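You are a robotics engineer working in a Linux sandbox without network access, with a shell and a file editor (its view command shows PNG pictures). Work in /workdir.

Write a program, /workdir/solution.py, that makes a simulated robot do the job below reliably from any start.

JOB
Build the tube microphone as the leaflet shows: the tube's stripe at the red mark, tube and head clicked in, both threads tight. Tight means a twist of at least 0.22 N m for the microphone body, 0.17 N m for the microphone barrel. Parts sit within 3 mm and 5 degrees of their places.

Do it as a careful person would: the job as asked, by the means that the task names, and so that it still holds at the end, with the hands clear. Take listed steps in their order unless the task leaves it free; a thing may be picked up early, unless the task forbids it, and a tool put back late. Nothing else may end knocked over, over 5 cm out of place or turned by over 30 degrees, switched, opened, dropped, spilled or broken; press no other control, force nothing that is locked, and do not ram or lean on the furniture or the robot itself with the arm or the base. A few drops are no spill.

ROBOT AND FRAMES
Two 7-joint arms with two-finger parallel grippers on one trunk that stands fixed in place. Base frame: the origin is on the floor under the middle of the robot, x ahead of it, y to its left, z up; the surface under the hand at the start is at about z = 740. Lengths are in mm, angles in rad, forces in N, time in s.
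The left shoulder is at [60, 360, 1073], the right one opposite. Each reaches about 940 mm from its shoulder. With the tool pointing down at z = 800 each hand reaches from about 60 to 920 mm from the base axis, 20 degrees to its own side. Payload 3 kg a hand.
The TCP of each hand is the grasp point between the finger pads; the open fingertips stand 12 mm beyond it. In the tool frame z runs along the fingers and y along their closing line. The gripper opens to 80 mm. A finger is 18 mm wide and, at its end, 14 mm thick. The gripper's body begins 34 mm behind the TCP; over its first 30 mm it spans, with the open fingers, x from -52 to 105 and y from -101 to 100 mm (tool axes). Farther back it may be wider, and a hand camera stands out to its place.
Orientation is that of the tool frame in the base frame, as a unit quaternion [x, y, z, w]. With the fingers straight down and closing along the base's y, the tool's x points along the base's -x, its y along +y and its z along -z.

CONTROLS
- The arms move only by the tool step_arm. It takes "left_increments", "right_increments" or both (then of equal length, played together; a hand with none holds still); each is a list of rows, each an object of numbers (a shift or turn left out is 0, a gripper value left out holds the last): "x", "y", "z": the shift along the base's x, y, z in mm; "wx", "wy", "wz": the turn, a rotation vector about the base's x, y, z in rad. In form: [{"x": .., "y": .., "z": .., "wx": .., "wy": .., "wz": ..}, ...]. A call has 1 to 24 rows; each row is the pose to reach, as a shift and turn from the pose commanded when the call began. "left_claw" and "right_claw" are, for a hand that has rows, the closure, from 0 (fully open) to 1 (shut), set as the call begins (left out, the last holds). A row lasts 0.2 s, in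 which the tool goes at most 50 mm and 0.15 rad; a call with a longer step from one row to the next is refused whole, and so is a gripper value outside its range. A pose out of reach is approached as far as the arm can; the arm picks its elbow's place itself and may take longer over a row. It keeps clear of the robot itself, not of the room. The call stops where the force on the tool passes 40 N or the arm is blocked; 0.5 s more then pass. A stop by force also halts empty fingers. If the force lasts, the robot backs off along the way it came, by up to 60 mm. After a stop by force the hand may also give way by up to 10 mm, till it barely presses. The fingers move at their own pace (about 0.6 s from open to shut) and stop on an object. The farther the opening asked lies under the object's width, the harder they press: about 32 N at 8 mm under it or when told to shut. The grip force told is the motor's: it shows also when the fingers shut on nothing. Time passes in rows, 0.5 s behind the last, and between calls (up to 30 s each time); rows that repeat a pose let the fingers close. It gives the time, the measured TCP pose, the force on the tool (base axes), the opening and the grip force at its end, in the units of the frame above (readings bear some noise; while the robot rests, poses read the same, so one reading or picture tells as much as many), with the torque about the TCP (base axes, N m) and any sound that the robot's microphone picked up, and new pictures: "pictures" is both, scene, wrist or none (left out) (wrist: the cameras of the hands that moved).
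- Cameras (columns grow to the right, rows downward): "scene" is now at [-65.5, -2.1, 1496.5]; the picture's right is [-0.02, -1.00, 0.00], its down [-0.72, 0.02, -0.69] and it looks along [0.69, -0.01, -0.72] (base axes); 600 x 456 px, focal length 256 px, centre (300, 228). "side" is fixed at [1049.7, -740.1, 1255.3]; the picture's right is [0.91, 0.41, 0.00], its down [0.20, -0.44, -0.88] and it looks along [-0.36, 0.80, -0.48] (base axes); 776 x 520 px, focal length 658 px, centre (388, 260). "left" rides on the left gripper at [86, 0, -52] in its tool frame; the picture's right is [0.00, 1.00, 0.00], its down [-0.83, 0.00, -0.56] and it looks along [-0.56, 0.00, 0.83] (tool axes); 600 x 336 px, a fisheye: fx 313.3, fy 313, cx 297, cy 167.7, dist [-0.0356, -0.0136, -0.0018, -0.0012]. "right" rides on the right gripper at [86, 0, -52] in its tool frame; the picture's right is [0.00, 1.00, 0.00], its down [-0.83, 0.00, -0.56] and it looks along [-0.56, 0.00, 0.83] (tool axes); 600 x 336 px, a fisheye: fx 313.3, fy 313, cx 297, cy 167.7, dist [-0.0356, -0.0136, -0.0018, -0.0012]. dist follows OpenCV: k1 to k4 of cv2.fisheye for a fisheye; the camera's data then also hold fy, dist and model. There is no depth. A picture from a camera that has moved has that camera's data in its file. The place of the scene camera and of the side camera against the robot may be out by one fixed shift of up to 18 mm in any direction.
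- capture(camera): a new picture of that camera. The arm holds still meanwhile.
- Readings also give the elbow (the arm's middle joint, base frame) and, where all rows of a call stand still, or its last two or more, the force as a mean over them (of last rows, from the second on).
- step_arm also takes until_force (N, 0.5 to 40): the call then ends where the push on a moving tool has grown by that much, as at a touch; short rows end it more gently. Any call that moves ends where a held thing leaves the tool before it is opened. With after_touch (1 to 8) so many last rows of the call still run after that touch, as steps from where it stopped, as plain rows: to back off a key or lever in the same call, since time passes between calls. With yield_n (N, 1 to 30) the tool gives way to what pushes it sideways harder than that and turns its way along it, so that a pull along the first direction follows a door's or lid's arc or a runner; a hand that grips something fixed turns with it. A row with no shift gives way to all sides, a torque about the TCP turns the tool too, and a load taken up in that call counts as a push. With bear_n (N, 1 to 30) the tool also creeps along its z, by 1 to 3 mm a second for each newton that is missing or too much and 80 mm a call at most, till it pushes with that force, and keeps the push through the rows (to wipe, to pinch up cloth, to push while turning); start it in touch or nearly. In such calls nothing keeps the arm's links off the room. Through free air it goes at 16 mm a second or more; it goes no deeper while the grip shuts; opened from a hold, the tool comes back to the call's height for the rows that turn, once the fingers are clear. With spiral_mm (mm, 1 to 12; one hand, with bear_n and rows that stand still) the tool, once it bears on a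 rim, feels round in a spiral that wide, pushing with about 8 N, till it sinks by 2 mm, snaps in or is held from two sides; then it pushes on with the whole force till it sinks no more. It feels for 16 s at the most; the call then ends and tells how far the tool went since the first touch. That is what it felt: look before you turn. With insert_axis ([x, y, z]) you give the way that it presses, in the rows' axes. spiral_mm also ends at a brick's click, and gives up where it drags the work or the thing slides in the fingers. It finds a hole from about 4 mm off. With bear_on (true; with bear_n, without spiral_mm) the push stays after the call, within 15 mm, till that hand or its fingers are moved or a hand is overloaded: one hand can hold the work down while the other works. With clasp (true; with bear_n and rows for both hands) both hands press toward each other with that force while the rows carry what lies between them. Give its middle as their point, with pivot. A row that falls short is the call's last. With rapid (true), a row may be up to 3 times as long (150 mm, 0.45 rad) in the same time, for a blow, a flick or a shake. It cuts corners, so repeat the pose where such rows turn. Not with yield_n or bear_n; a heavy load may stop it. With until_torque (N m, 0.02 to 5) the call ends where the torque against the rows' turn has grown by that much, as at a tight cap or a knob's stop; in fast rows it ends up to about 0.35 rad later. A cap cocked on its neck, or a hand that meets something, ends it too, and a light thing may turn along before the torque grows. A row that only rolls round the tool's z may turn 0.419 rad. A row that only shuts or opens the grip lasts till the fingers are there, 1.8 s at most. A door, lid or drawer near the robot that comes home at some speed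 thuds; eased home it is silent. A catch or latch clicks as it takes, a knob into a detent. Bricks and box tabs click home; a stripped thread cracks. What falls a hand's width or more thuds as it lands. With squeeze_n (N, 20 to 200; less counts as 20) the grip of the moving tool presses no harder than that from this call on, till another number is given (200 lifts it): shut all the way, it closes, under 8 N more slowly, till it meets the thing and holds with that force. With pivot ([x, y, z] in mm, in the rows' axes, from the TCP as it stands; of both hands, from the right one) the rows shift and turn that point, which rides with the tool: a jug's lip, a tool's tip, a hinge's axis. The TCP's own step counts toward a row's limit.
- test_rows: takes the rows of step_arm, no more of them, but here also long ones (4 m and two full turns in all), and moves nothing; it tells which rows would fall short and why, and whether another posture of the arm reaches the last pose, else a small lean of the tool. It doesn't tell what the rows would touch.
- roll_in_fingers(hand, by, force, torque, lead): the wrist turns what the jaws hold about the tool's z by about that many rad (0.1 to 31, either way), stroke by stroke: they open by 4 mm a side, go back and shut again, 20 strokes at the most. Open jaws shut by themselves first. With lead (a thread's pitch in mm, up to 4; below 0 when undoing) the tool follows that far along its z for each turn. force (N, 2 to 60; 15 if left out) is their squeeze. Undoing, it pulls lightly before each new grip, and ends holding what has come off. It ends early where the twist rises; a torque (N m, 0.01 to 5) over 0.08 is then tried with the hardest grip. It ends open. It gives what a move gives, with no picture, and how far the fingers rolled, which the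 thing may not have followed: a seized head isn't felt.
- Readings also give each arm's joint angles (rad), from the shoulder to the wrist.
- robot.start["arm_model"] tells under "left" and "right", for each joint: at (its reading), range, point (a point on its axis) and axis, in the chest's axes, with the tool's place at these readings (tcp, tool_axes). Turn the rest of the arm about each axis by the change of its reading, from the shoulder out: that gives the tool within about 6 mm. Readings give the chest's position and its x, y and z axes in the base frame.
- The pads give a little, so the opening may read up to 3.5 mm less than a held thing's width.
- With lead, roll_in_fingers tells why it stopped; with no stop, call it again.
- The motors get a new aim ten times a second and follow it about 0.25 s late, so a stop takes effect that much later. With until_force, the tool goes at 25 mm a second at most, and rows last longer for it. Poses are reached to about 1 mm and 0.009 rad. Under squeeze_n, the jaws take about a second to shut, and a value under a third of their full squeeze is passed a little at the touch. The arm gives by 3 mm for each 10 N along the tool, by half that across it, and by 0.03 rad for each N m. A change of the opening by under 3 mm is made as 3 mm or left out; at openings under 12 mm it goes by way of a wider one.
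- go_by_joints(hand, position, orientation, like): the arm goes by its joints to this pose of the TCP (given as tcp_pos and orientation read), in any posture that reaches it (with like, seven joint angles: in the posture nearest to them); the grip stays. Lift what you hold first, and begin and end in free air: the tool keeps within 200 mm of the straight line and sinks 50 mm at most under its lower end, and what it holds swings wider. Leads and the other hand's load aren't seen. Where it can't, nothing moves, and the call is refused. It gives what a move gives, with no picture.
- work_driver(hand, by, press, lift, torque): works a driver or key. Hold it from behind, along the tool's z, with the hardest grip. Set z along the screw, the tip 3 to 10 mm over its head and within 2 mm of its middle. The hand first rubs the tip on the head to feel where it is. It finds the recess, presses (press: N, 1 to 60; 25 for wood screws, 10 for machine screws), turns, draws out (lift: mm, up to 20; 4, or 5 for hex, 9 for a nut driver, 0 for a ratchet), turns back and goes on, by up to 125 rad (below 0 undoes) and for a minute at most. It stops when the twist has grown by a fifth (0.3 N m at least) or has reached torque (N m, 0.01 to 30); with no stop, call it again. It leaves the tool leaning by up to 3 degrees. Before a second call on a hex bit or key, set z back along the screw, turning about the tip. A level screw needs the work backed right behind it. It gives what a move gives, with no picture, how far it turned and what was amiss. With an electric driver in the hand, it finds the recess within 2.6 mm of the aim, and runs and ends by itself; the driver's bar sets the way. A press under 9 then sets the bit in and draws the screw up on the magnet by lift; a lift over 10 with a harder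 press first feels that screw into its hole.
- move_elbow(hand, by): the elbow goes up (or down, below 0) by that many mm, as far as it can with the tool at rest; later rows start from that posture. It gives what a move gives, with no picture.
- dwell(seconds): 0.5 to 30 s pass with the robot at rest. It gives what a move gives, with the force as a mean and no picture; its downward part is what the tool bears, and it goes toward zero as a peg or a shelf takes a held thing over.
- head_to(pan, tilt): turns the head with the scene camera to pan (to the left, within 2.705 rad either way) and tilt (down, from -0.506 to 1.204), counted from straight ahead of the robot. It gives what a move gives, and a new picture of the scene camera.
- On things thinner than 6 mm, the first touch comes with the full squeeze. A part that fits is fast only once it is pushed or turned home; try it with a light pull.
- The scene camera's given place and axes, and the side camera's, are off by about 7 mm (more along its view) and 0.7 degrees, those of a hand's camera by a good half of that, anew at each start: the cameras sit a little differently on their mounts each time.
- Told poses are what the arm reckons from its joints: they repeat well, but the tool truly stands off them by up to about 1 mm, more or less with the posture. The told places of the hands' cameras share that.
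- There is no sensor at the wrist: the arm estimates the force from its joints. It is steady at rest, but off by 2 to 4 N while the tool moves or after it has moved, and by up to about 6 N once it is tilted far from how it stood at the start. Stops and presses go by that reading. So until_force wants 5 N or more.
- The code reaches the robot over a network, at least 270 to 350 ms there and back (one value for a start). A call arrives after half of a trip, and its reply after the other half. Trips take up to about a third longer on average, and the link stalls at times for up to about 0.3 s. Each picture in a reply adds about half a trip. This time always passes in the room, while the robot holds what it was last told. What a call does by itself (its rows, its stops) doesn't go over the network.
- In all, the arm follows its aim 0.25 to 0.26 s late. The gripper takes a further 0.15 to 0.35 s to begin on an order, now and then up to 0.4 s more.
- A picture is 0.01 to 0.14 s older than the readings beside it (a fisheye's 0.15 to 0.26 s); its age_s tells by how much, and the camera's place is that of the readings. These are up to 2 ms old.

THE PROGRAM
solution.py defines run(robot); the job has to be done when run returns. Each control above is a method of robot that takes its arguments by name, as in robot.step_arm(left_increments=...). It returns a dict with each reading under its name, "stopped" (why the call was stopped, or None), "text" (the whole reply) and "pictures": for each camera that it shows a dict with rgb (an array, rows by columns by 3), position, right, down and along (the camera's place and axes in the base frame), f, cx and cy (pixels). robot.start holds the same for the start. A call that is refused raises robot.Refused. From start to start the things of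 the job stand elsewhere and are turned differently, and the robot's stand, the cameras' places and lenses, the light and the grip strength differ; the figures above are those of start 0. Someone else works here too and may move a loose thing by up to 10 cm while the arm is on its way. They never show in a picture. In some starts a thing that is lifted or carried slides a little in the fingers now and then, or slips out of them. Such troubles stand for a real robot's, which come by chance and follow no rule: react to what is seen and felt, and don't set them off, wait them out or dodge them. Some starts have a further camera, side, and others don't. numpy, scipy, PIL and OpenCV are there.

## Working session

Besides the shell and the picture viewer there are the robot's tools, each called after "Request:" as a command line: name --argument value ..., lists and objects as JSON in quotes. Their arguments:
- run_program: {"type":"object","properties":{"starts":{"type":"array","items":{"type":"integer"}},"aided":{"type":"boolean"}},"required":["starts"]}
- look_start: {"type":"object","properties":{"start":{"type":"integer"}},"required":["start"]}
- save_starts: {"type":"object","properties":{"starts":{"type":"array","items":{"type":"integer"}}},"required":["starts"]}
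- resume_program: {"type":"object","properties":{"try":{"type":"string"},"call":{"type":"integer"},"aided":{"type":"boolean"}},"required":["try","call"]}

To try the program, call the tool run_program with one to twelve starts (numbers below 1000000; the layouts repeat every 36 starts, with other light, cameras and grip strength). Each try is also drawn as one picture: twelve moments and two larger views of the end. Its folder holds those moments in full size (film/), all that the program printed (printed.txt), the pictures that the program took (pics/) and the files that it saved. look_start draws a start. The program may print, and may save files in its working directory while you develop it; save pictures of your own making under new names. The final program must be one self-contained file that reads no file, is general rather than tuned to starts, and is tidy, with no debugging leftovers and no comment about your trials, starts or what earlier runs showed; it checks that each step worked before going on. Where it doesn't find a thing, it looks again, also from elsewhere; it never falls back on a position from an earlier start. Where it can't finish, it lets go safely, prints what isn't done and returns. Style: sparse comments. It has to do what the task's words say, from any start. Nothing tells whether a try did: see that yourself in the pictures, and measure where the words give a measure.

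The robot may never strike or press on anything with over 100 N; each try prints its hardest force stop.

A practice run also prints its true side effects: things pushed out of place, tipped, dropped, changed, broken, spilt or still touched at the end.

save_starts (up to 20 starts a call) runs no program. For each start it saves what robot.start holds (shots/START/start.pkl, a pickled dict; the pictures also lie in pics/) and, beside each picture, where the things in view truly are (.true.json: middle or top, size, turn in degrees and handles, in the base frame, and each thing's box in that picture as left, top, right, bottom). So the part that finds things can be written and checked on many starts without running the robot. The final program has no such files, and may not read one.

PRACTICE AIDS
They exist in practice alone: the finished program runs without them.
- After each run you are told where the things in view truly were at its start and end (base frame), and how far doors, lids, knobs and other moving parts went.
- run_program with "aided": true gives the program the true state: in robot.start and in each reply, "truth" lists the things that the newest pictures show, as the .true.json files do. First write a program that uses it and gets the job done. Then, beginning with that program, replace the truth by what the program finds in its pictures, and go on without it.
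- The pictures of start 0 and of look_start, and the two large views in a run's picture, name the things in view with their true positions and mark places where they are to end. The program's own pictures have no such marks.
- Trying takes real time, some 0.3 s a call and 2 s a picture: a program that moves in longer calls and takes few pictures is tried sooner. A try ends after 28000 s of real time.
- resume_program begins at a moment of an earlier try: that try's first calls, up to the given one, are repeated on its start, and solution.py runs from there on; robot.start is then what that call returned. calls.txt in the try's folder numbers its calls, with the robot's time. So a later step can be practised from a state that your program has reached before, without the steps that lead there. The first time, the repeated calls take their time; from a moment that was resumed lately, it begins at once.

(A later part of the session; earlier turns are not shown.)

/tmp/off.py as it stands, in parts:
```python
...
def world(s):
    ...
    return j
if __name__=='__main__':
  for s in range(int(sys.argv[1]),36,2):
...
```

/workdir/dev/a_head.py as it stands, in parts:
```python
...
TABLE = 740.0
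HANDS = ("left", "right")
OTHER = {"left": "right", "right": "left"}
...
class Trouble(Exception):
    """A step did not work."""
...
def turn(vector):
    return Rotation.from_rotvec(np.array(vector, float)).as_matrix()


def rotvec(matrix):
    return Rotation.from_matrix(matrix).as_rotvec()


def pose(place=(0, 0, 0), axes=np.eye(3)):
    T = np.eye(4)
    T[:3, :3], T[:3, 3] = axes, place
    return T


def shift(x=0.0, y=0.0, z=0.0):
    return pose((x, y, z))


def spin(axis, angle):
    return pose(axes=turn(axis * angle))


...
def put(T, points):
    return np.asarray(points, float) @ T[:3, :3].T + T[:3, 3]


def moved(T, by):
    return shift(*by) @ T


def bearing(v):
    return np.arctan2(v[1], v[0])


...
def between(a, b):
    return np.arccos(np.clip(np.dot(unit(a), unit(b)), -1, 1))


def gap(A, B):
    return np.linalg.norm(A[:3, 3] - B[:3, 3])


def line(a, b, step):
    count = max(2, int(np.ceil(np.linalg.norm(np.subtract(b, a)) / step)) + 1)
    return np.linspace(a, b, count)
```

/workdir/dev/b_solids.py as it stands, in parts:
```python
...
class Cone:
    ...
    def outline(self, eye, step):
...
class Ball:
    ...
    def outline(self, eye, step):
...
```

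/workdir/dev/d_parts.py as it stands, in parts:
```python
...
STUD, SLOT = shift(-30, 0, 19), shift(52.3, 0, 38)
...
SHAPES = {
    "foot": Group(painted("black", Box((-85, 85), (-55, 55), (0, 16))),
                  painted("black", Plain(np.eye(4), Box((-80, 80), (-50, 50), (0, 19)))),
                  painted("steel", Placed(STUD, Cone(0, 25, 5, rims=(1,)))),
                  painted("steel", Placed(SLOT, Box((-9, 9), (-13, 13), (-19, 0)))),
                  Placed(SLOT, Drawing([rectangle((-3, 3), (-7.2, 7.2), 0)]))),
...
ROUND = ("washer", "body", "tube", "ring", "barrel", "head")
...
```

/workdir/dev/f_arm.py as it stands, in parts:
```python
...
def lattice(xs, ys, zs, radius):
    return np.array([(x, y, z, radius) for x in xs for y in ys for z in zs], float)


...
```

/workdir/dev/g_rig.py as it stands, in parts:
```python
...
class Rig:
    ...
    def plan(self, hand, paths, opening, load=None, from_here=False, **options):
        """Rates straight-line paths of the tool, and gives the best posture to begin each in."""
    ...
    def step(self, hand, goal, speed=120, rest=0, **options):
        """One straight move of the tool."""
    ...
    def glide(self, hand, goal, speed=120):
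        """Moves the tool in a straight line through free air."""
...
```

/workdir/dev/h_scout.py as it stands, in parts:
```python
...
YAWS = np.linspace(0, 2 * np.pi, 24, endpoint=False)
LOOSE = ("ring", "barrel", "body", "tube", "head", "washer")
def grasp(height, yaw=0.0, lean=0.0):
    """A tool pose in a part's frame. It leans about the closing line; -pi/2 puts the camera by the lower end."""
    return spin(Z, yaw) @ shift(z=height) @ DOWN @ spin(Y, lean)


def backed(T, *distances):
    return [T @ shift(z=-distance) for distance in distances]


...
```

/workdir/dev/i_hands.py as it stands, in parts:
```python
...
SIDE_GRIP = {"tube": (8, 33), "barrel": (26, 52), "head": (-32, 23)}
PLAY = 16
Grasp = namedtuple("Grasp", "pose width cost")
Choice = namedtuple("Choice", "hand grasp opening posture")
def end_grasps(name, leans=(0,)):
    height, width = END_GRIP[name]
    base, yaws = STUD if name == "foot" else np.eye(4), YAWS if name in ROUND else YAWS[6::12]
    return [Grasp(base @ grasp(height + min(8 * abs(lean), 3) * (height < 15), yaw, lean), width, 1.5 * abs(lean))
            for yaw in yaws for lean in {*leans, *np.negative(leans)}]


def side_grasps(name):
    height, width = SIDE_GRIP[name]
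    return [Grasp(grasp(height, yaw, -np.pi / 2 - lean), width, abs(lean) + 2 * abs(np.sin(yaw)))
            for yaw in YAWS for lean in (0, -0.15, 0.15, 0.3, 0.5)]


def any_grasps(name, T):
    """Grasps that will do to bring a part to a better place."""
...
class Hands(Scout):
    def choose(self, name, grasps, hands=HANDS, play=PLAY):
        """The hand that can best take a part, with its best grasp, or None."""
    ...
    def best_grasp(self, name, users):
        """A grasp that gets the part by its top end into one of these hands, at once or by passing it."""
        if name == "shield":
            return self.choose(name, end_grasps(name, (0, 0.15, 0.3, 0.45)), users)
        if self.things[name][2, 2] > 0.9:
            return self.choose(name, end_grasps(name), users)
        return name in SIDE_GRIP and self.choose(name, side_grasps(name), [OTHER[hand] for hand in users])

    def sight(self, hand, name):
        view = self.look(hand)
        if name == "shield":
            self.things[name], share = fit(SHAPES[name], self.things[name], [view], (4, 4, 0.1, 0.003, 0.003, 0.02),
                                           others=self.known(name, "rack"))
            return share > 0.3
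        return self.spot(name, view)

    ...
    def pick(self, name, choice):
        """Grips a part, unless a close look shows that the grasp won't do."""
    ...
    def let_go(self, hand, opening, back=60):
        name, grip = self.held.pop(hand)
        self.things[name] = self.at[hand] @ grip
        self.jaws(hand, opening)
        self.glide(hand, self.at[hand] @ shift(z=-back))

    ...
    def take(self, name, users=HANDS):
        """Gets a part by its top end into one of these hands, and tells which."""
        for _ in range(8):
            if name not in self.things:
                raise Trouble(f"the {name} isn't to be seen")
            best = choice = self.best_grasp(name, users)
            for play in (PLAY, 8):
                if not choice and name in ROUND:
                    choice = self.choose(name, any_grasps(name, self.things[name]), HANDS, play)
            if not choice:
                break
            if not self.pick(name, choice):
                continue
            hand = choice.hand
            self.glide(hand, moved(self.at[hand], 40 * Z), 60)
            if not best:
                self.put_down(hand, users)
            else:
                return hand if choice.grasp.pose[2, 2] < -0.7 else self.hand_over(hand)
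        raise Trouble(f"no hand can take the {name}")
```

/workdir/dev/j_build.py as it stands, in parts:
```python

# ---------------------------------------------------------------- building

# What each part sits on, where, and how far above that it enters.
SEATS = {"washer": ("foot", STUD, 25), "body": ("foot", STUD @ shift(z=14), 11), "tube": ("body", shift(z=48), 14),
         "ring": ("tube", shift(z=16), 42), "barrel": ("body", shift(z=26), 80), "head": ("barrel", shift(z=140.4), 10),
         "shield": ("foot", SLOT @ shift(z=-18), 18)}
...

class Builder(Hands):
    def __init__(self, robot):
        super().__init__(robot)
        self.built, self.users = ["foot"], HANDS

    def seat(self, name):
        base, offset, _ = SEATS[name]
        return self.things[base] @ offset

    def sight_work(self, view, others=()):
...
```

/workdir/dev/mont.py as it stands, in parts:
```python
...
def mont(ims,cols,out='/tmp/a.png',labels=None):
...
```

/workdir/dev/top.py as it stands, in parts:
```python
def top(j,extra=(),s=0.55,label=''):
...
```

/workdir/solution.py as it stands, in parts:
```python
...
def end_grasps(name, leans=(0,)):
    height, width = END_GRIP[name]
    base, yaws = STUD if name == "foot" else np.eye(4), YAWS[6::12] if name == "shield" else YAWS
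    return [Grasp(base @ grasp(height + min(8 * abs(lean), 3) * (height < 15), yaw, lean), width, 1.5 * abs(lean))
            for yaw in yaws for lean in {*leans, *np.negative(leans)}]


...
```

View /tmp/a.png

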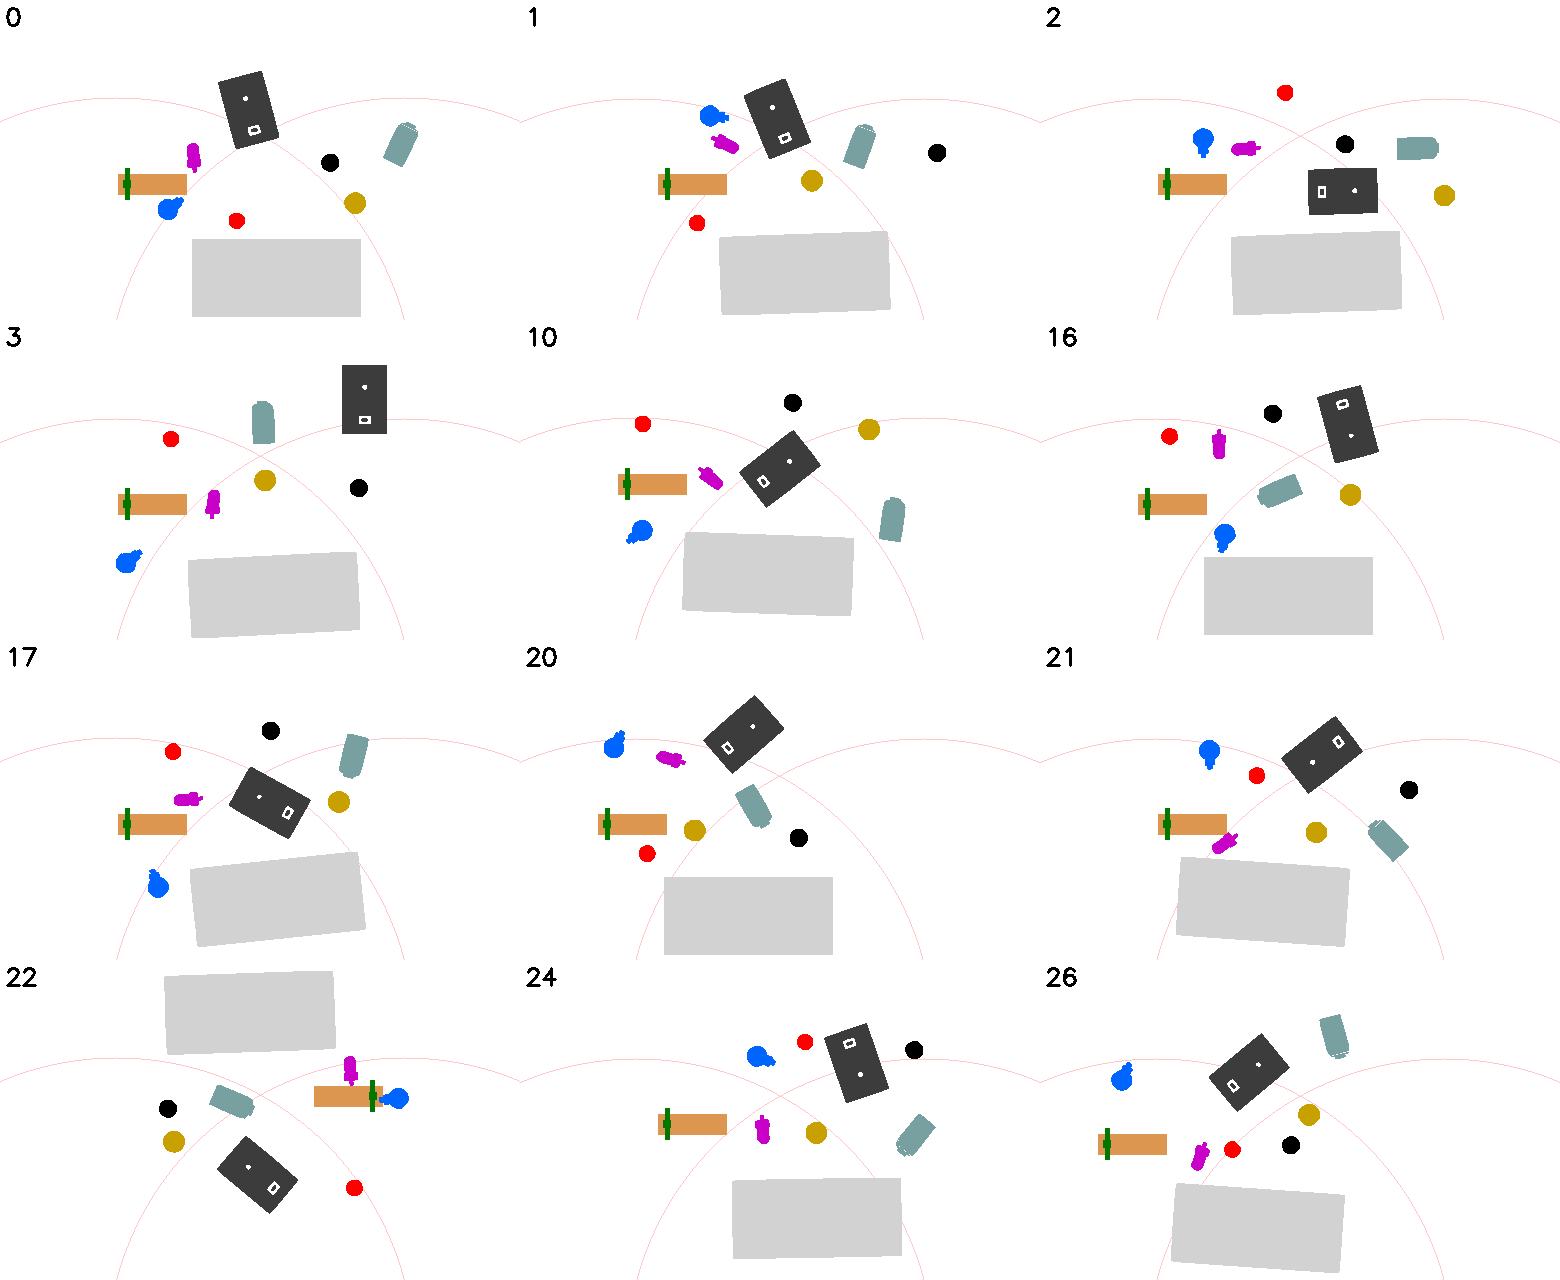

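```bash
cd /workdir/dev; python3 - <<'E'
p='i_hands.py'; s=open(p).read()
s=s.replace('''YAWS if name in ROUND else YAWS[6::12]''','''YAWS[6::12] if name == "shield" else YAWS''')
s=s.replace('''    return [Grasp(base @ grasp(height + min(8 * abs(lean), 3) * (height < 15), yaw, lean), width, 1.5 * abs(lean))
            for yaw in yaws for lean in {*leans, *np.negative(leans)}]
''','''    return [Grasp(base @ grasp(height + min(8 * abs(lean), 3) * (height < 15), yaw, lean), width,
                  1.5 * abs(lean) + (name == "foot") * abs(np.cos(yaw)))  # the foot droops unless pinched lengthwise
            for yaw in yaws for lean in {*leans, *np.negative(leans)}]
''')
s=s.replace('''        if name == "shield":
            return self.choose(name, end_grasps(name, (0, 0.15, 0.3, 0.45)), users)
        if self.things[name][2, 2] > 0.9:
            return self.choose(name, end_grasps(name), users)
        return name in SIDE_GRIP and self.choose(name, side_grasps(name), [OTHER[hand] for hand in users])
''','''        if self.things[name][2, 2] > 0.9:
            upright = self.choose(name, end_grasps(name), users)
            return upright or name not in THREADS and self.choose(name, end_grasps(name, (0.15, 0.3, 0.45)), users)
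        return name in SIDE_GRIP and self.choose(name, side_grasps(name), [OTHER[hand] for hand in users])

    def spare_grasp(self, name):
        grasps = any_grasps(name, self.things[name]) if name in ROUND else []
        return self.choose(name, grasps) or self.choose(name, grasps, play=8)
''')
s=s.replace('''            best = choice = self.best_grasp(name, users)
            for play in (PLAY, 8):
                if not choice and name in ROUND:
                    choice = self.choose(name, any_grasps(name, self.things[name]), HANDS, play)
''','''            best = self.best_grasp(name, users)
            choice = best or self.spare_grasp(name)
''')
s=s.replace('''PLAY = 16
''','''THREADS = ("body", "barrel")
PLAY = 16
''')
open(p,'w').write(s)
p='a_head.py'; s=open(p).read()
s=s.replace('''def line(a, b, step):''','''def blend(A, B, share):
    return pose(A[:3, 3] + share * (B[:3, 3] - A[:3, 3]), turn(share * rotvec(B[:3, :3] @ A[:3, :3].T)) @ A[:3, :3])


def line(a, b, step):''')
open(p,'w').write(s)
E
cat > /tmp/foot2.py <<'E'
exec(open('/workdir/dev/off.py').read().split("if __name__")[0]); exec(open('/workdir/dev/top.py').read())
class B(Builder):
    def users(self, name):
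        """The hands that reach the seat of this part, turned any way that the job may need."""
        def rate(hand, base, yaws, heights):
            paths = [[self.things["foot"] @ base @ grasp(height, yaw) for height in heights] for yaw in yaws]
            return self.plan(hand, paths, 80, skip=(OTHER[hand], "foot", name, *LOOSE))[0]
        if name == "shield":
            return [hand for hand in HANDS if rate(hand, SLOT, YAWS[6::12], (260, 195)).max() > 1.5]
        return [hand for hand in HANDS if rate(hand, STUD, YAWS[::2], (245, 120, 15)).min() > 1]

    def detours(self, foot):
        """How many parts would have to be moved first, with the foot at this pose."""
        kept, count = self.things, 0
        self.things = {**kept, "foot": foot}; self.why=[]
        for name in SEATS:
            users = self.users(name)
            if name in kept and not self.best_grasp(name, users):
                count += 1 if users and self.spare_grasp(name) else 10
                self.why.append(name+('' if users and self.spare_grasp(name) else '!'))
            self.things[name] = self.seat(name)
        self.why.append(len(self.users('body')))
        self.things = kept
        return count

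    def foot_sites(self):
        """Poses that the foot has a clear way to, the likeliest first."""
        here = self.things["foot"]
        ways = np.array([(x - here[0, 3], y - here[1, 3], yaw) for x in range(400, 801, 20) for y in range(-300, 301, 20)
                         for yaw in np.arange(-4, 5) * np.pi / 8])
        rim = SHAPES["foot"].solids[0].outline(None, 15)[0]
        rim, room = rim[rim[:, 2] > 15], np.full(len(ways), 40.0)
        least = min(self.room(put(here, rim), "foot").min() - 1, 18)
        for share in np.linspace(0.1, 1, 10):
            sites = np.tile(here, (len(ways), 1, 1))
            sites[:, :3, :3] = turn(share * ways[:, 2:] * Z) @ here[:3, :3]
            sites[:, :2, 3] += share * ways[:, :2]
            room = np.minimum(room, self.room(rim @ sites[:, :3, :3].mT + sites[:, None, :3, 3], "foot").min(1))
            ways, sites, room = (a[room > least] for a in (ways, sites, room))
        studs, slots = (sites @ STUD)[:, :3, 3], (sites @ SLOT)[:, :3, 3]
        beyond = lambda points, hand: np.clip(np.linalg.norm((points - self.arms[hand].shoulder)[:, :2], axis=1) - 740, 0, 60)
        merit = (room + 0.6 * np.minimum(self.room(studs, "foot"), 150) - 0.1 * np.hypot(*ways.T[:2]) - 8 * abs(ways[:, 2])
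                 - sum(beyond(studs, hand) for hand in HANDS) - beyond(slots, HANDS[int(self.things["rack"][1, 3] < 0)]))
        picked = []
        for T in sites[np.argsort(-merit)]:
            if len(picked) < 40 and all(gap(T, S) + 50 * between(T[:3, 0], S[:3, 0]) > 35 for S in picked):
                picked.append(T)
        return picked
ims=[]
for s in range(int(sys.argv[1]),36,2):
    j=world(s); j.__class__=B; del j.__dict__['things']; j.things=world(s).things; F=j.things['foot']; t0=time.time()
    best=j.detours(F); o=f'stay {j.why}'; site=F; o0=o
    if best:
        c=j.choose('foot',end_grasps('foot',(0,0.2,0.4,0.6)))
        for k,T in enumerate(j.foot_sites()):
            path=[moved(blend(F,T,a)@c.grasp.pose,8*Z) for a in np.linspace(0,1,8)]
            if j.plan(c.hand,[path],26,skip=('foot',OTHER[c.hand]))[0][0]==-np.inf: continue
            d=j.detours(T)
            if d<best: best,site=d,T; o=f"site#{k} {T[:2,3]} d{gap(T,F):.0f} a{np.degrees(between(T[:3,0],F[:3,0])):.0f} {c.hand} cost{c.grasp.cost:.1f} {j.why}  (was {o0})"
            if not best: break
    print(f"{s:2d}",round(time.time()-t0),o,flush=True)
E
(python3 /tmp/foot2.py 0 > /tmp/o0 & python3 /tmp/foot2.py 1 > /tmp/o1; wait); sort -n /tmp/o0 /tmp/o1
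```

```text
Still running in the background as job /tmp/bash_jobs.1000/480af0ecc226 (pid 4250).
```

```bash
sort -n /tmp/o0 /tmp/o1; top -bn1 | head -12
```

```text
 0 123 site#0 [660. -20.] d125 a0 left cost0.3 ['head', 0]  (was stay ['washer!', 'body!', 'tube!', 'ring!', 'barrel!', 'head!', 0])
 1 2 site#0 [660.  20.] d94 a45 left cost0.3 [0]  (was stay ['washer!', 'body!', 'tube!', 'ring!', 'barrel!', 'head!', 0])
 2 1 stay [0]
 3 36 site#13 [ 700. -140.] d195 a23 right cost1.1 ['ring', 0]  (was stay ['washer!', 'body!', 'tube!', 'ring!', 'barrel!', 'head!', 'shield!', 0])
 4 64 site#1 [760. 100.] d57 a90 left cost0.0 ['body', 'tube', 'head', 0]  (was stay ['washer!', 'body!', 'tube!', 'ring!', 'barrel!', 'head!', 'shield!', 0])
 5 63 stay ['head', 0]
 6 1 stay [0]
 7 1 stay [0]
 8 1 stay [0]
 9 2 site#0 [680.   0.] d88 a22 left cost0.0 [0]  (was stay ['washer!', 'body!', 'tube!', 'ring!', 'barrel!', 'head!', 'shield!', 0])
10 1 stay [0]
11 1 stay [0]
12 1 stay [0]
13 1 stay [0]
14 0 stay [0]
15 85 site#0 [780. 260.] d59 a0 left cost0.0 ['washer', 'body', 'tube', 'head', 0]  (was stay ['washer', 'body', 'tube', 'head', 'shield!', 0])
16 134 stay ['washer', 'ring', 'head', 'shield!', 0]
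17 1 stay [0]
18 3 site#0 [700. -60.] d88 a22 right cost0.0 [0]  (was stay ['shield!', 0])
19 58 site#0 [660. 100.] d113 a0 right cost0.0 ['barrel', 0]  (was stay ['barrel', 'shield!', 0])
20 15 site#19 [780. 160.] d77 a68 left cost1.1 ['tube', 'head', 0]  (was stay ['washer!', 'body!', 'tube!', 'ring!', 'barrel!', 'head!', 0])
21 123 site#0 [680. -20.] d90 a45 right cost0.0 ['tube!', 0]  (was stay ['tube!', 'shield!', 0])
22 106 stay ['tube!', 'head', 0]
23 0 stay [0]
24 46 stay ['barrel', 'shield!', 0]
25 48 stay ['head', 0]
27 1 stay [0]
29 4 site#0 [660. -80.] d37 a68 right cost0.0 [0]  (was stay ['head', 0])
31 116 stay ['head', 0]
top - 03:10:13 up  2:32,  0 users,  load average: 2.68, 2.35, 1.38
Tasks: 85 total, 3 running, 82 sleep, 0 d-sleep, 0 stopped, 0 zombie
%Cpu(s):100.0 us,  0.0 sy,  0.0 ni,  0.0 id,  0.0 wa,  0.0 hi,  0.0 si,  0.0 st 
MiB Mem :   3984.7 total,   3350.0 free,    515.1 used,    340.3 buff/cache     
MiB Swap:      0.0 total,      0.0 free,      0.0 used.   3469.7 avail Mem 

  PID USER      PR  NI    VIRT    RES    SHR S  %CPU  %MEM     TIME+ COMMAND
 4255 agent     20   0  529724 136144  51208 R 101.6   3.3   9:50.42 python3.13
 4256 agent     20   0  526916 137136  51328 R  96.8   3.4   9:36.17 python3.13
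    1 root      10 -10   65884  13436   9916 S   0.0   0.3   0:23.78 process_a+
    2 root      20   0       0      0      0 S   0.0   0.0   0:00.00 kthreadd
    3 root      20   0       0      0      0 S   0.0   0.0   0:00.00 pool_work+
```

```bash
kill -- -$(cat /tmp/bash_jobs.1000/480af0ecc226/pid) 2>/dev/null; cd /workdir/dev; sort -n /tmp/o0 /tmp/o1 | tail -8; python3 - <<'E'
s=open('j_build.py').read()
head,rest=s.split('TWIST = ')
site=head.replace('building','choosing where to build')+'''

class Planner(Hands):
    def seat(self, name):
        base, offset, _ = SEATS[name]
        return self.things[base] @ offset

    def users(self, name):
        """The hands that reach the seat of this part, turned any way that the job may need."""
        def rate(hand, base, yaws, heights):
            paths = [[self.things["foot"] @ base @ grasp(height, yaw) for height in heights] for yaw in yaws]
            return self.plan(hand, paths, 80, skip=(OTHER[hand], "foot", name, *LOOSE))[0]

        if name == "shield":
            return [hand for hand in HANDS if rate(hand, SLOT, YAWS[6::12], (260, 195)).max() > 1.5]
        return [hand for hand in HANDS if rate(hand, STUD, YAWS[::2], (245, 120, 15)).min() > 1]

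    def detours(self, foot):
        """How many parts would have to be moved before they can be used, with the foot at this pose."""
        kept, self.things = self.things, {**self.things, "foot": foot}
        users = self.users("body")
        count = 0 if users and self.best_grasp("shield", self.users("shield")) else np.inf
        for name in SEATS if count == 0 else ():
            count += name in LOOSE and name in kept and not self.best_grasp(name, users)
            self.things[name] = self.seat(name)
        self.things = kept
        return count

    def foot_sites(self):
        """Free poses for the foot, the likeliest first."""
        here, rim = self.things["foot"], SHAPES["foot"].solids[0].outline(None, 20)[0]
        sites = np.array([shift(x, y, TABLE) @ spin(Z, yaw)
                          for x in range(400, 801, 20) for y in range(-300, 301, 20) for yaw in YAWS[::2]])
        room = self.room(rim @ sites[:, :3, :3].mT + sites[:, None, :3, 3], "foot").min(1)
        sites, room = sites[room > 20], room[room > 20]
        studs, slots = (sites @ STUD)[:, :3, 3], (sites @ SLOT)[:, :3, 3]
        beyond = lambda hand, points: np.clip(np.hypot(*(points - self.arms[hand].shoulder).T[:2]) - 740, 0, 60)
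        merit = (np.minimum(room, 40) + 0.6 * np.minimum(self.room(studs, "foot"), 150)
                 - 0.1 * np.linalg.norm(sites[:, :3, 3] - here[:3, 3], axis=1) + 8 * sites[:, :3, 0] @ here[:3, 0]
                 - sum(beyond(hand, studs) for hand in HANDS) - beyond(HANDS[int(self.things["rack"][1, 3] < 0)], slots))
        picked = []
        for T in sites[np.argsort(-merit)[:600]]:
            if all(gap(T, S) + 50 * between(T[:3, 0], S[:3, 0]) > 45 for S in picked):
                picked.append(T)
        return picked[:24]

    def foot_way(self, site):
        """The foot's poses on its way to a site, as low as may be. Empty if there is none."""
        here, sole = self.things["foot"], lattice(range(-85, 86, 17), range(-55, 56, 11), (0,), 0)[:, :3]
        for lift in (8, 35, 75):
            way = [moved(blend(here, site, share), lift * Z) for share in np.linspace(0, 1, 7)]
            room = [self.room(put(T, sole), "foot").min() for T in way]
            if min(room) > min(room[0] - 1, 15):
                return [here, *way, site]
        return []

    def foot_grasp(self, way):
        low, options = way[1][2, 3] < TABLE + 10, []
        grasps = [g for g in end_grasps("foot", (0, 0.25, 0.5))[::1] if low or abs(g.pose[0, 1]) > 0.95]
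        paths = [backed(way[0] @ g.pose, 80) + [T @ g.pose for T in way] for g in grasps]
        for hand in HANDS:
            scores, postures = self.plan(hand, paths, 10 + PLAY, skip=(OTHER[hand], "foot"))
            options += [(score - g.cost, Choice(hand, g, 10 + PLAY, q))
                        for score, g, q in zip(scores, grasps, postures) if score > -np.inf]
        return max(options, key=lambda option: option[0])[1] if options else None

    def foot_move(self):
        """A better site for the foot with the grasp to bring it there, or None."""
        needed = sum(name in self.things and not self.best_grasp(name, HANDS) for name in LOOSE)
        least, move = self.detours(self.things["foot"]), None
        for site in self.foot_sites() if least > needed else ():
            way = self.foot_way(site)
            cost = self.detours(site) + (way[1][2, 3] - TABLE) / 100 if way else np.inf
            choice = cost < least and self.foot_grasp(way)
            if choice:
                least, move = cost, (site, choice)
            if least < needed + 0.4:
                break
        return move

    def place_foot(self):
        """Brings the foot to where the hands can build on it."""
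        for _ in range(4):
            move = self.foot_move()
            if not move:
                return
            site, choice = move
            if self.pick("foot", choice):
                hand = choice.hand
                self.things["foot"] = self.at[hand] @ self.held[hand][1]
                way = self.foot_way(site) or [self.things["foot"]] * 2
                for T in way[1:-1]:
                    self.glide(hand, T @ choice.grasp.pose, 50)
                self.step(hand, moved(way[-1] @ choice.grasp.pose, -2 * Z), 15, until_force=15)
                self.let_go(hand, 30, 80)
                if not self.sight(hand, "foot"):
                    raise Trouble("the foot isn't where it was set down")
                return
'''
open('j_site.py','w').write(site.replace('[::1]',''))
b='''

# ---------------------------------------------------------------- building

TWIST = '''+rest
b=b.replace('class Builder(Hands)','class Builder(Planner)').replace('''        self.built, self.users = ["foot"], HANDS

    def seat(self, name):
        base, offset, _ = SEATS[name]
        return self.things[base] @ offset
''','''        self.built = ["foot"]
''')
open('k_build.py','w').write(b)
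E
rm j_build.py
cat > /tmp/foot2.py <<'E'
exec(open('/workdir/dev/off.py').read().split("if __name__")[0]); exec(open('/workdir/dev/top.py').read())
for s in range(int(sys.argv[1]),36,2):
    j=world(s); j.__class__=Planner; F=j.things['foot']; t0=time.time()
    d0=j.detours(F); m=j.foot_move(); o=f'stay {d0}'; ex=[]
    if m:
        T,c=m; ex=[T]; o=f"{T[:2,3]} d{gap(T,F):.0f} a{np.degrees(between(T[:3,0],F[:3,0])):.0f} lift {j.foot_way(T)[1][2,3]-740:.0f} {c.hand} cost{c.grasp.cost:.1f} detours {d0}->{j.detours(T)}"
        cv2.imwrite(f'/tmp/top{s}.png',top(j,ex,0.33,str(s))); j.things['foot']=T
    print(f"{s:2d}",round(time.time()-t0),o,j.users('body'),flush=True)
E
rm -f /tmp/top*.png; (timeout 550 python3 /tmp/foot2.py 0 > /tmp/o0 & timeout 550 python3 /tmp/foot2.py 1 > /tmp/o1; wait); sort -n /tmp/o0 /tmp/o1
```

```text
25 48 stay ['head', 0]
26 97 stay ['tube', 'barrel', 'head', 0]
27 1 stay [0]
28 1 stay [0]
29 4 site#0 [660. -80.] d37 a68 right cost0.0 [0]  (was stay ['head', 0])
31 116 stay ['head', 0]
33 45 stay ['head', 0]
35 4 site#0 [ 600. -120.] d171 a22 right cost0.0 [0]  (was stay ['body', 'shield!', 0])
 0 4 [660.   0.] d118 a15 lift 8 left cost0.4 detours inf->1 ['left', 'right']
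 1 3 [680.   0.] d73 a52 lift 8 left cost0.4 detours inf->0 ['left', 'right']
 2 2 stay 0 ['left', 'right']
 3 9 stay inf []
 4 7 [700. -40.] d190 a140 lift 35 left cost0.0 detours inf->0 ['left', 'right']
 5 1 stay 1 ['left', 'right']
 6 2 stay 0 ['left', 'right']
 7 1 stay 0 ['left', 'right']
 8 1 stay 0 ['left', 'right']
 9 3 [680.  20.] d90 a4 lift 8 left cost0.0 detours inf->0 ['left', 'right']
10 1 stay 0 ['left', 'right']
11 1 stay 0 ['left', 'right']
12 2 stay 0 ['left', 'right']
13 2 stay 0 ['left', 'right']
14 1 stay 0 ['left']
15 4 [580. 100.] d292 a69 lift 35 left cost0.0 detours inf->3 ['left', 'right']
16 7 [ 580. -140.] d210 a15 lift 75 right cost0.0 detours inf->2 ['left', 'right']
17 1 stay 0 ['left', 'right']
18 13 [ 560. -140.] d232 a8 lift 75 right cost0.0 detours inf->0 ['left', 'right']
19 4 [660. 100.] d113 a11 lift 8 right cost0.0 detours inf->1 ['left', 'right']
20 9 [720. -60.] d178 a11 lift 75 left cost1.0 detours inf->1 ['right']
21 3 [700. -40.] d65 a142 lift 8 right cost0.0 detours inf->1 ['left', 'right']
22 1 stay 2 ['left', 'right']
23 1 stay 0 ['right']
24 4 [460. 260.] d560 a49 lift 75 right cost0.0 detours inf->2 ['left']
25 1 stay 1 ['left', 'right']
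26 8 [ 440. -240.] d493 a20 lift 75 left cost0.0 detours 3->1 ['right']
27 2 stay 0 ['left', 'right']
28 1 stay 0 ['left', 'right']
29 3 [680. -60.] d45 a91 lift 35 right cost0.0 detours 1->0 ['left', 'right']
30 3 [720.  40.] d26 a88 lift 8 left cost0.0 detours inf->2 ['left', 'right']
31 1 stay 1 ['left', 'right']
32 3 [680. -60.] d226 a130 lift 8 left cost0.0 detours inf->3 ['left', 'right']
33 1 stay 1 ['left', 'right']
34 1 stay 1 ['left', 'right']
35 3 [ 580. -120.] d191 a18 lift 8 right cost0.0 detours inf->0 ['left', 'right']
```

```bash
cd /workdir/dev; python3 - <<'E'
s=open('j_site.py').read()
a=s.index('        merit = (np.minimum(room, 40)'); b=s.index('    def foot_way')
s=s[:a]+'''        merit = (np.minimum(room, 40) + 0.6 * np.minimum(self.room(studs, "foot"), 150)
                 - sum(beyond(hand, studs) for hand in HANDS) - beyond(HANDS[int(self.things["rack"][1, 3] < 0)], slots))
        apart = lambda T: np.linalg.norm(sites[:, :3, 3] - T[:3, 3], axis=1) + 40 * (1 - sites[:, :3, 0] @ T[:3, 0])
        for thrift in (0.1, 0.25, 0.6) * 12:
            site = sites[np.argmax(merit - thrift * apart(here))]
            merit[apart(site) < 30] = -np.inf
            yield site

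'''+s[b:]
s=s.replace('''                    raise Trouble("the foot isn't where it was set down")
                return
''','''                    raise Trouble("the foot isn't where it was set down")
''')
open('j_site.py','w').write(s)
E
cat > /tmp/foot2.py <<'E'
exec(open('/workdir/dev/off.py').read().split("if __name__")[0]); exec(open('/workdir/dev/top.py').read())
for s in range(int(sys.argv[1]),36,2):
    j=world(s); j.__class__=Planner; t0=time.time(); o=''; ex=[]; F0=j.things['foot']
    for _ in range(3):
        F=j.things['foot']; d0=j.detours(F); m=j.foot_move()
        if not m: o+=f' stay {d0}'; break
        T,c=m; ex+=[T]; o+=f" {T[:2,3]} d{gap(T,F):.0f} a{np.degrees(between(T[:3,0],F[:3,0])):.0f} lift {j.foot_way(T)[1][2,3]-740:.0f} {c.hand} cost{c.grasp.cost:.1f} from {d0} |"
        j.things['foot']=T
    u=j.users('body'); j.things['foot']=F0
    if ex: cv2.imwrite(f'/tmp/top{s:02d}.png',top(j,ex,0.3,str(s))); print(f"{s:2d}",round(time.time()-t0),o,u,flush=True)
E
rm -f /tmp/top*.png; (timeout 550 python3 /tmp/foot2.py 0 > /tmp/o0 & timeout 550 python3 /tmp/foot2.py 1 > /tmp/o1; wait); sort -n /tmp/o0 /tmp/o1; python3 - <<'E'
import sys,glob,cv2; sys.path.insert(0,'/workdir/dev'); from mont import *
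mont([cv2.imread(f) for f in sorted(glob.glob('/tmp/top*.png'))],4)
E
```

```text
 0 5  [660.   0.] d118 a15 lift 8 left cost0.4 from inf | stay 1 ['left', 'right']
 1 4  [680.   0.] d73 a52 lift 8 left cost0.4 from inf | stay 0 ['left', 'right']
 4 5  [700. -40.] d190 a140 lift 35 left cost0.0 from inf | stay 0 ['left', 'right']
 9 3  [680.  20.] d90 a4 lift 8 left cost0.0 from inf | stay 0 ['left', 'right']
15 5  [580. 100.] d292 a69 lift 35 left cost0.0 from inf | stay 3 ['left', 'right']
16 6  [ 580. -140.] d210 a15 lift 75 right cost0.0 from inf | stay 2 ['left', 'right']
18 4  [720. -40.] d65 a52 lift 8 right cost0.0 from inf | stay 0 ['left', 'right']
19 4  [660. 100.] d113 a11 lift 8 right cost0.0 from inf | stay 1 ['left', 'right']
20 12  [740.   0.] d117 a71 lift 8 left cost1.0 from inf | stay 0 ['left', 'right']
21 4  [700. -40.] d65 a142 lift 8 right cost0.0 from inf | stay 1 ['left', 'right']
24 10  [460. 260.] d560 a49 lift 75 right cost0.0 from inf | [420. 300.] d57 a60 lift 8 right cost0.0 from 2 | stay 0 ['left', 'right']
26 9  [ 560. -180.] d371 a80 lift 75 left cost0.0 from 3 | stay 1 ['right']
29 4  [680. -60.] d45 a91 lift 35 right cost0.0 from 1 | stay 0 ['left', 'right']
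30 3  [720.  40.] d26 a88 lift 8 left cost0.0 from inf | stay 2 ['left', 'right']
32 3  [720.  20.] d140 a80 lift 35 left cost0.0 from inf | stay 3 ['left', 'right']
35 5  [ 580. -140.] d192 a78 lift 8 right cost0.0 from inf | stay 0 ['left', 'right']
```

View /tmp/a.png

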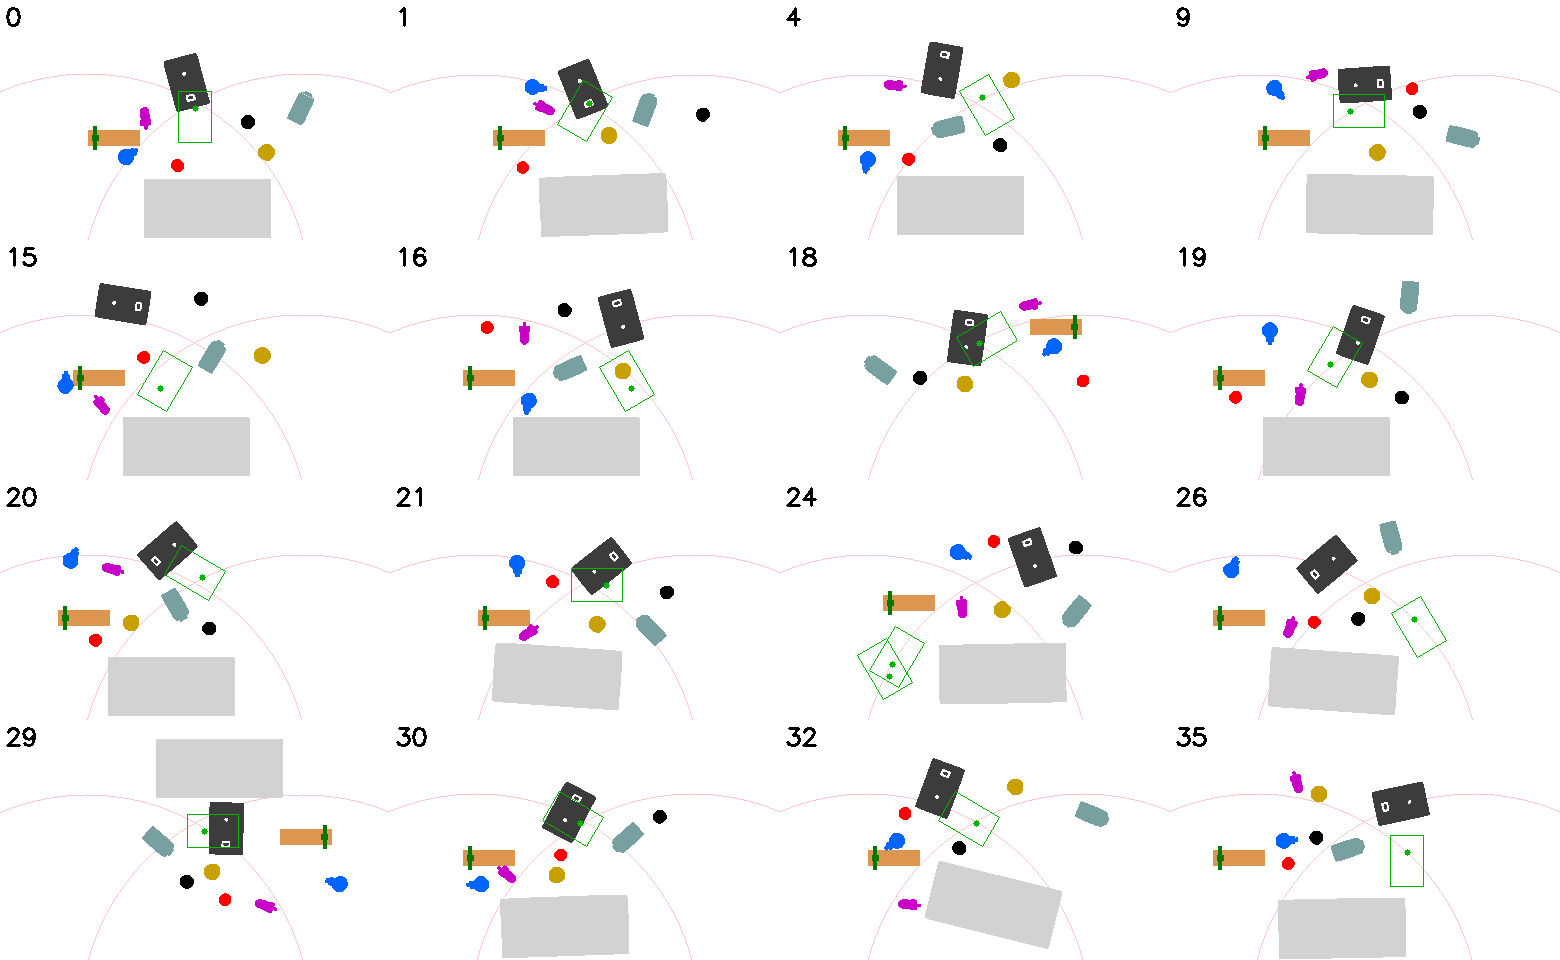

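```bash
cd /workdir/dev; python3 - <<'E'
s=open('j_site.py').read()
s=s.replace('''        here, rim = self.things["foot"], SHAPES["foot"].solids[0].outline(None, 20)[0]
''','''        here = self.things["foot"]
''').replace('room = self.room(rim @ sites','room = self.room((SOLE + 10 * Z) @ sites')
s=s.replace('''        here, sole = self.things["foot"], lattice(range(-85, 86, 17), range(-55, 56, 11), (0,), 0)[:, :3]
''','''        here = self.things["foot"]
''').replace('put(T, sole)','put(T, SOLE)')
s=s.replace('''

class Planner''','''SOLE = lattice(np.linspace(-85, 85, 9), np.linspace(-55, 55, 6), (0,), 0)[:, :3]


class Planner''',1).replace('18)}\n\nSOLE','18)}\nSOLE').replace('18)}\n\n\nSOLE','18)}\nSOLE')
open('j_site.py','w').write(s)
E
head -12 j_site.py
cat > /tmp/t2.py <<'E'
exec(open('/workdir/dev/off.py').read().split("if __name__")[0]); exec(open('/workdir/dev/top.py').read())
j=world(3); j.__class__=Planner
for T in j.foot_sites():
    w=j.foot_way(T); c=w and j.foot_grasp(w)
    print(T[:2,3],round(np.degrees(bearing(T[:,0]))),w and w[1][2,3]-740,j.detours(T),c and c.grasp.cost)
E
python3 /tmp/t2.py
```

```text
# ---------------------------------------------------------------- choosing where to build

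# What each part sits on, where, and how far above that it enters.
SEATS = {"washer": ("foot", STUD, 25), "body": ("foot", STUD @ shift(z=14), 11), "tube": ("body", shift(z=48), 14),
         "ring": ("tube", shift(z=16), 42), "barrel": ("body", shift(z=26), 80), "head": ("barrel", shift(z=140.4), 10),
         "shield": ("foot", SLOT @ shift(z=-18), 18)}
SOLE = lattice(np.linspace(-85, 85, 9), np.linspace(-55, 55, 6), (0,), 0)[:, :3]


class Planner(Hands):
[ 580. -140.] 180 35.0 1 None
[ 580. -120.] 120 35.0 0 None
[ 780. -260.] 120 8.0 inf 1.2500000000000004
[ 580. -140.] 60 35.0 0 None
[ 620. -120.] 180 35.0 0 None
[ 800. -280.] 90 8.0 inf 1.2500000000000004
[ 580. -120.] 0 35.0 0 None
[ 780. -300.] 120 8.0 inf 1.2500000000000004
[ 780. -280.] 180 8.0 inf 1.2500000000000004
[540. -20.] -90 75.0 1 None
[ 780. -300.] -120 8.0 inf 1.082106781186548
[ 800. -240.] 90 8.0 inf 1.2500000000000004
[540. -60.] -90 75.0 0 None
[ 780. -260.] -120 8.0 inf 1.082106781186548
[ 780. -240.] 180 8.0 inf 1.2500000000000004
[540. -20.] 90 75.0 0 None
[ 800. -280.] -90 8.0 inf 1.082106781186548
[ 780. -220.] 120 8.0 inf 1.2500000000000004
[ 540. -100.] -90 35.0 1 None
[ 660. -140.] 180 35.0 1 None
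[ 800. -240.] -90 8.0 inf 1.082106781186548
[540. -60.] 90 75.0 1 None
[ 580. -100.] -60 75.0 0 None
[ 780. -220.] -120 8.0 inf 1.082106781186548
[ 540. -100.] 90 75.0 1 None
[ 760. -180.] 150 8.0 inf 1.2500000000000004
[ 780. -200.] 180 8.0 inf 1.2500000000000004
[ 620. -120.] 0 35.0 0 None
[ 800. -200.] 90 8.0 inf 1.2500000000000004
[ 800. -300.] 30 8.0 inf 1.082106781186548
[ 400. -300.] 150 [] inf []
[ 800. -260.] 30 8.0 inf 1.082106781186548
[ 760. -280.] 90 8.0 inf 1.082106781186548
[ 780. -160.] 90 8.0 inf 1.2500000000000004
[ 800. -200.] -30 8.0 inf 1.3409258262890684
[ 800. -220.] 30 8.0 inf 1.082106781186548
```

```bash
cd /workdir/dev; python3 - <<'E'
s=open('j_site.py').read()
s=s.replace('''        count = 0 if users and self.best_grasp("shield", self.users("shield")) else np.inf
        for name in SEATS if count == 0 else ():
            count += name in LOOSE and name in kept and not self.best_grasp(name, users)
            self.things[name] = self.seat(name)
''','''        if users and self.best_grasp("shield", self.users("shield")):
            count = 0
            for name in SEATS:
                count += name in LOOSE and name in kept and not self.best_grasp(name, users)
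                self.things[name] = self.seat(name)
        else:  # of no use, but nearer is a step on the way
            count = 10 + min(self.beyond(hand, (foot @ STUD)[:3, 3]) for hand in HANDS) / 20
''')
s=s.replace('''    def detours(self''','''    def beyond(self, hand, points):
        return np.clip(np.hypot(*(points - self.arms[hand].shoulder).T[:2]) - 740, 0, 60)

    def detours(self''')
s=s.replace('''        beyond = lambda hand, points: np.clip(np.hypot(*(points - self.arms[hand].shoulder).T[:2]) - 740, 0, 60)
''','')
s=s.replace('''                 - sum(beyond(hand, studs) for hand in HANDS) - beyond(HANDS[int(self.things["rack"][1, 3] < 0)], slots))''','''                 - sum(self.beyond(hand, studs) for hand in HANDS)
                 - self.beyond("left" if self.things["rack"][1, 3] > 0 else "right", slots))''')
s=s.replace('''            cost = self.detours(site) + (way[1][2, 3] - TABLE) / 100 if way else np.inf''','''            cost = self.detours(site) + (way[1][2, 3] - TABLE) / 100 + gap(site, way[0]) / 2000 if way else np.inf''')
open('j_site.py','w').write(s)
E
rm -f /tmp/top*.png; (timeout 550 python3 /tmp/foot2.py 0 > /tmp/o0 & timeout 550 python3 /tmp/foot2.py 1 > /tmp/o1; wait); sort -n /tmp/o0 /tmp/o1; python3 - <<'E'
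import sys,glob,cv2; sys.path.insert(0,'/workdir/dev'); from mont import *
mont([cv2.imread(f) for f in sorted(glob.glob('/tmp/top*.png'))],4)
E
```

```text
 0 5  [660.   0.] d118 a15 lift 8 left cost0.4 from 13.0 | stay 1 ['left', 'right']
 1 3  [680.   0.] d73 a52 lift 8 left cost0.4 from 12.88659351913679 | stay 0 ['left', 'right']
 3 16  [ 800. -260.] d52 a150 lift 8 right cost1.1 from 13.0 | [ 600. -120.] d244 a30 lift 35 right cost0.0 from 10.0 | stay 0 ['left', 'right']
 4 6  [740.  20.] d118 a100 lift 8 left cost0.0 from 11.329505529629591 | stay 0 ['left', 'right']
 9 3  [680.  20.] d90 a4 lift 8 left cost0.0 from 11.944499040243546 | stay 0 ['left', 'right']
15 10  [660.  60.] d252 a69 lift 35 left cost0.0 from 12.295874990574537 | stay 3 ['left', 'right']
16 9  [740. -80.] d63 a105 lift 8 right cost0.0 from 10.0 | stay 3 ['right']
18 3  [720. -40.] d65 a52 lift 8 right cost0.0 from 10.0 | stay 0 ['left', 'right']
19 4  [660. 100.] d113 a11 lift 8 right cost0.0 from 10.0 | stay 1 ['left', 'right']
20 11  [740.   0.] d117 a71 lift 8 left cost1.0 from 13.0 | stay 0 ['left', 'right']
21 4  [700. -40.] d65 a142 lift 8 right cost0.0 from 10.973301471475867 | stay 1 ['left', 'right']
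24 8  [460. 260.] d560 a49 lift 75 right cost0.0 from 10.0 | [420. 300.] d57 a60 lift 8 right cost0.0 from 2 | stay 0 ['left', 'right']
26 9  [ 600. -160.] d333 a70 lift 75 left cost0.0 from 3 | stay 1 ['right']
29 4  [680. -60.] d45 a91 lift 35 right cost0.0 from 1 | stay 0 ['left', 'right']
30 3  [720.  40.] d26 a88 lift 8 left cost0.0 from 10.0 | stay 2 ['left', 'right']
32 3  [740.  80.] d90 a70 lift 8 left cost0.0 from 11.495774343156478 | stay 3 ['left']
35 5  [ 580. -140.] d192 a78 lift 8 right cost0.0 from 10.384546935837482 | stay 0 ['left', 'right']
```

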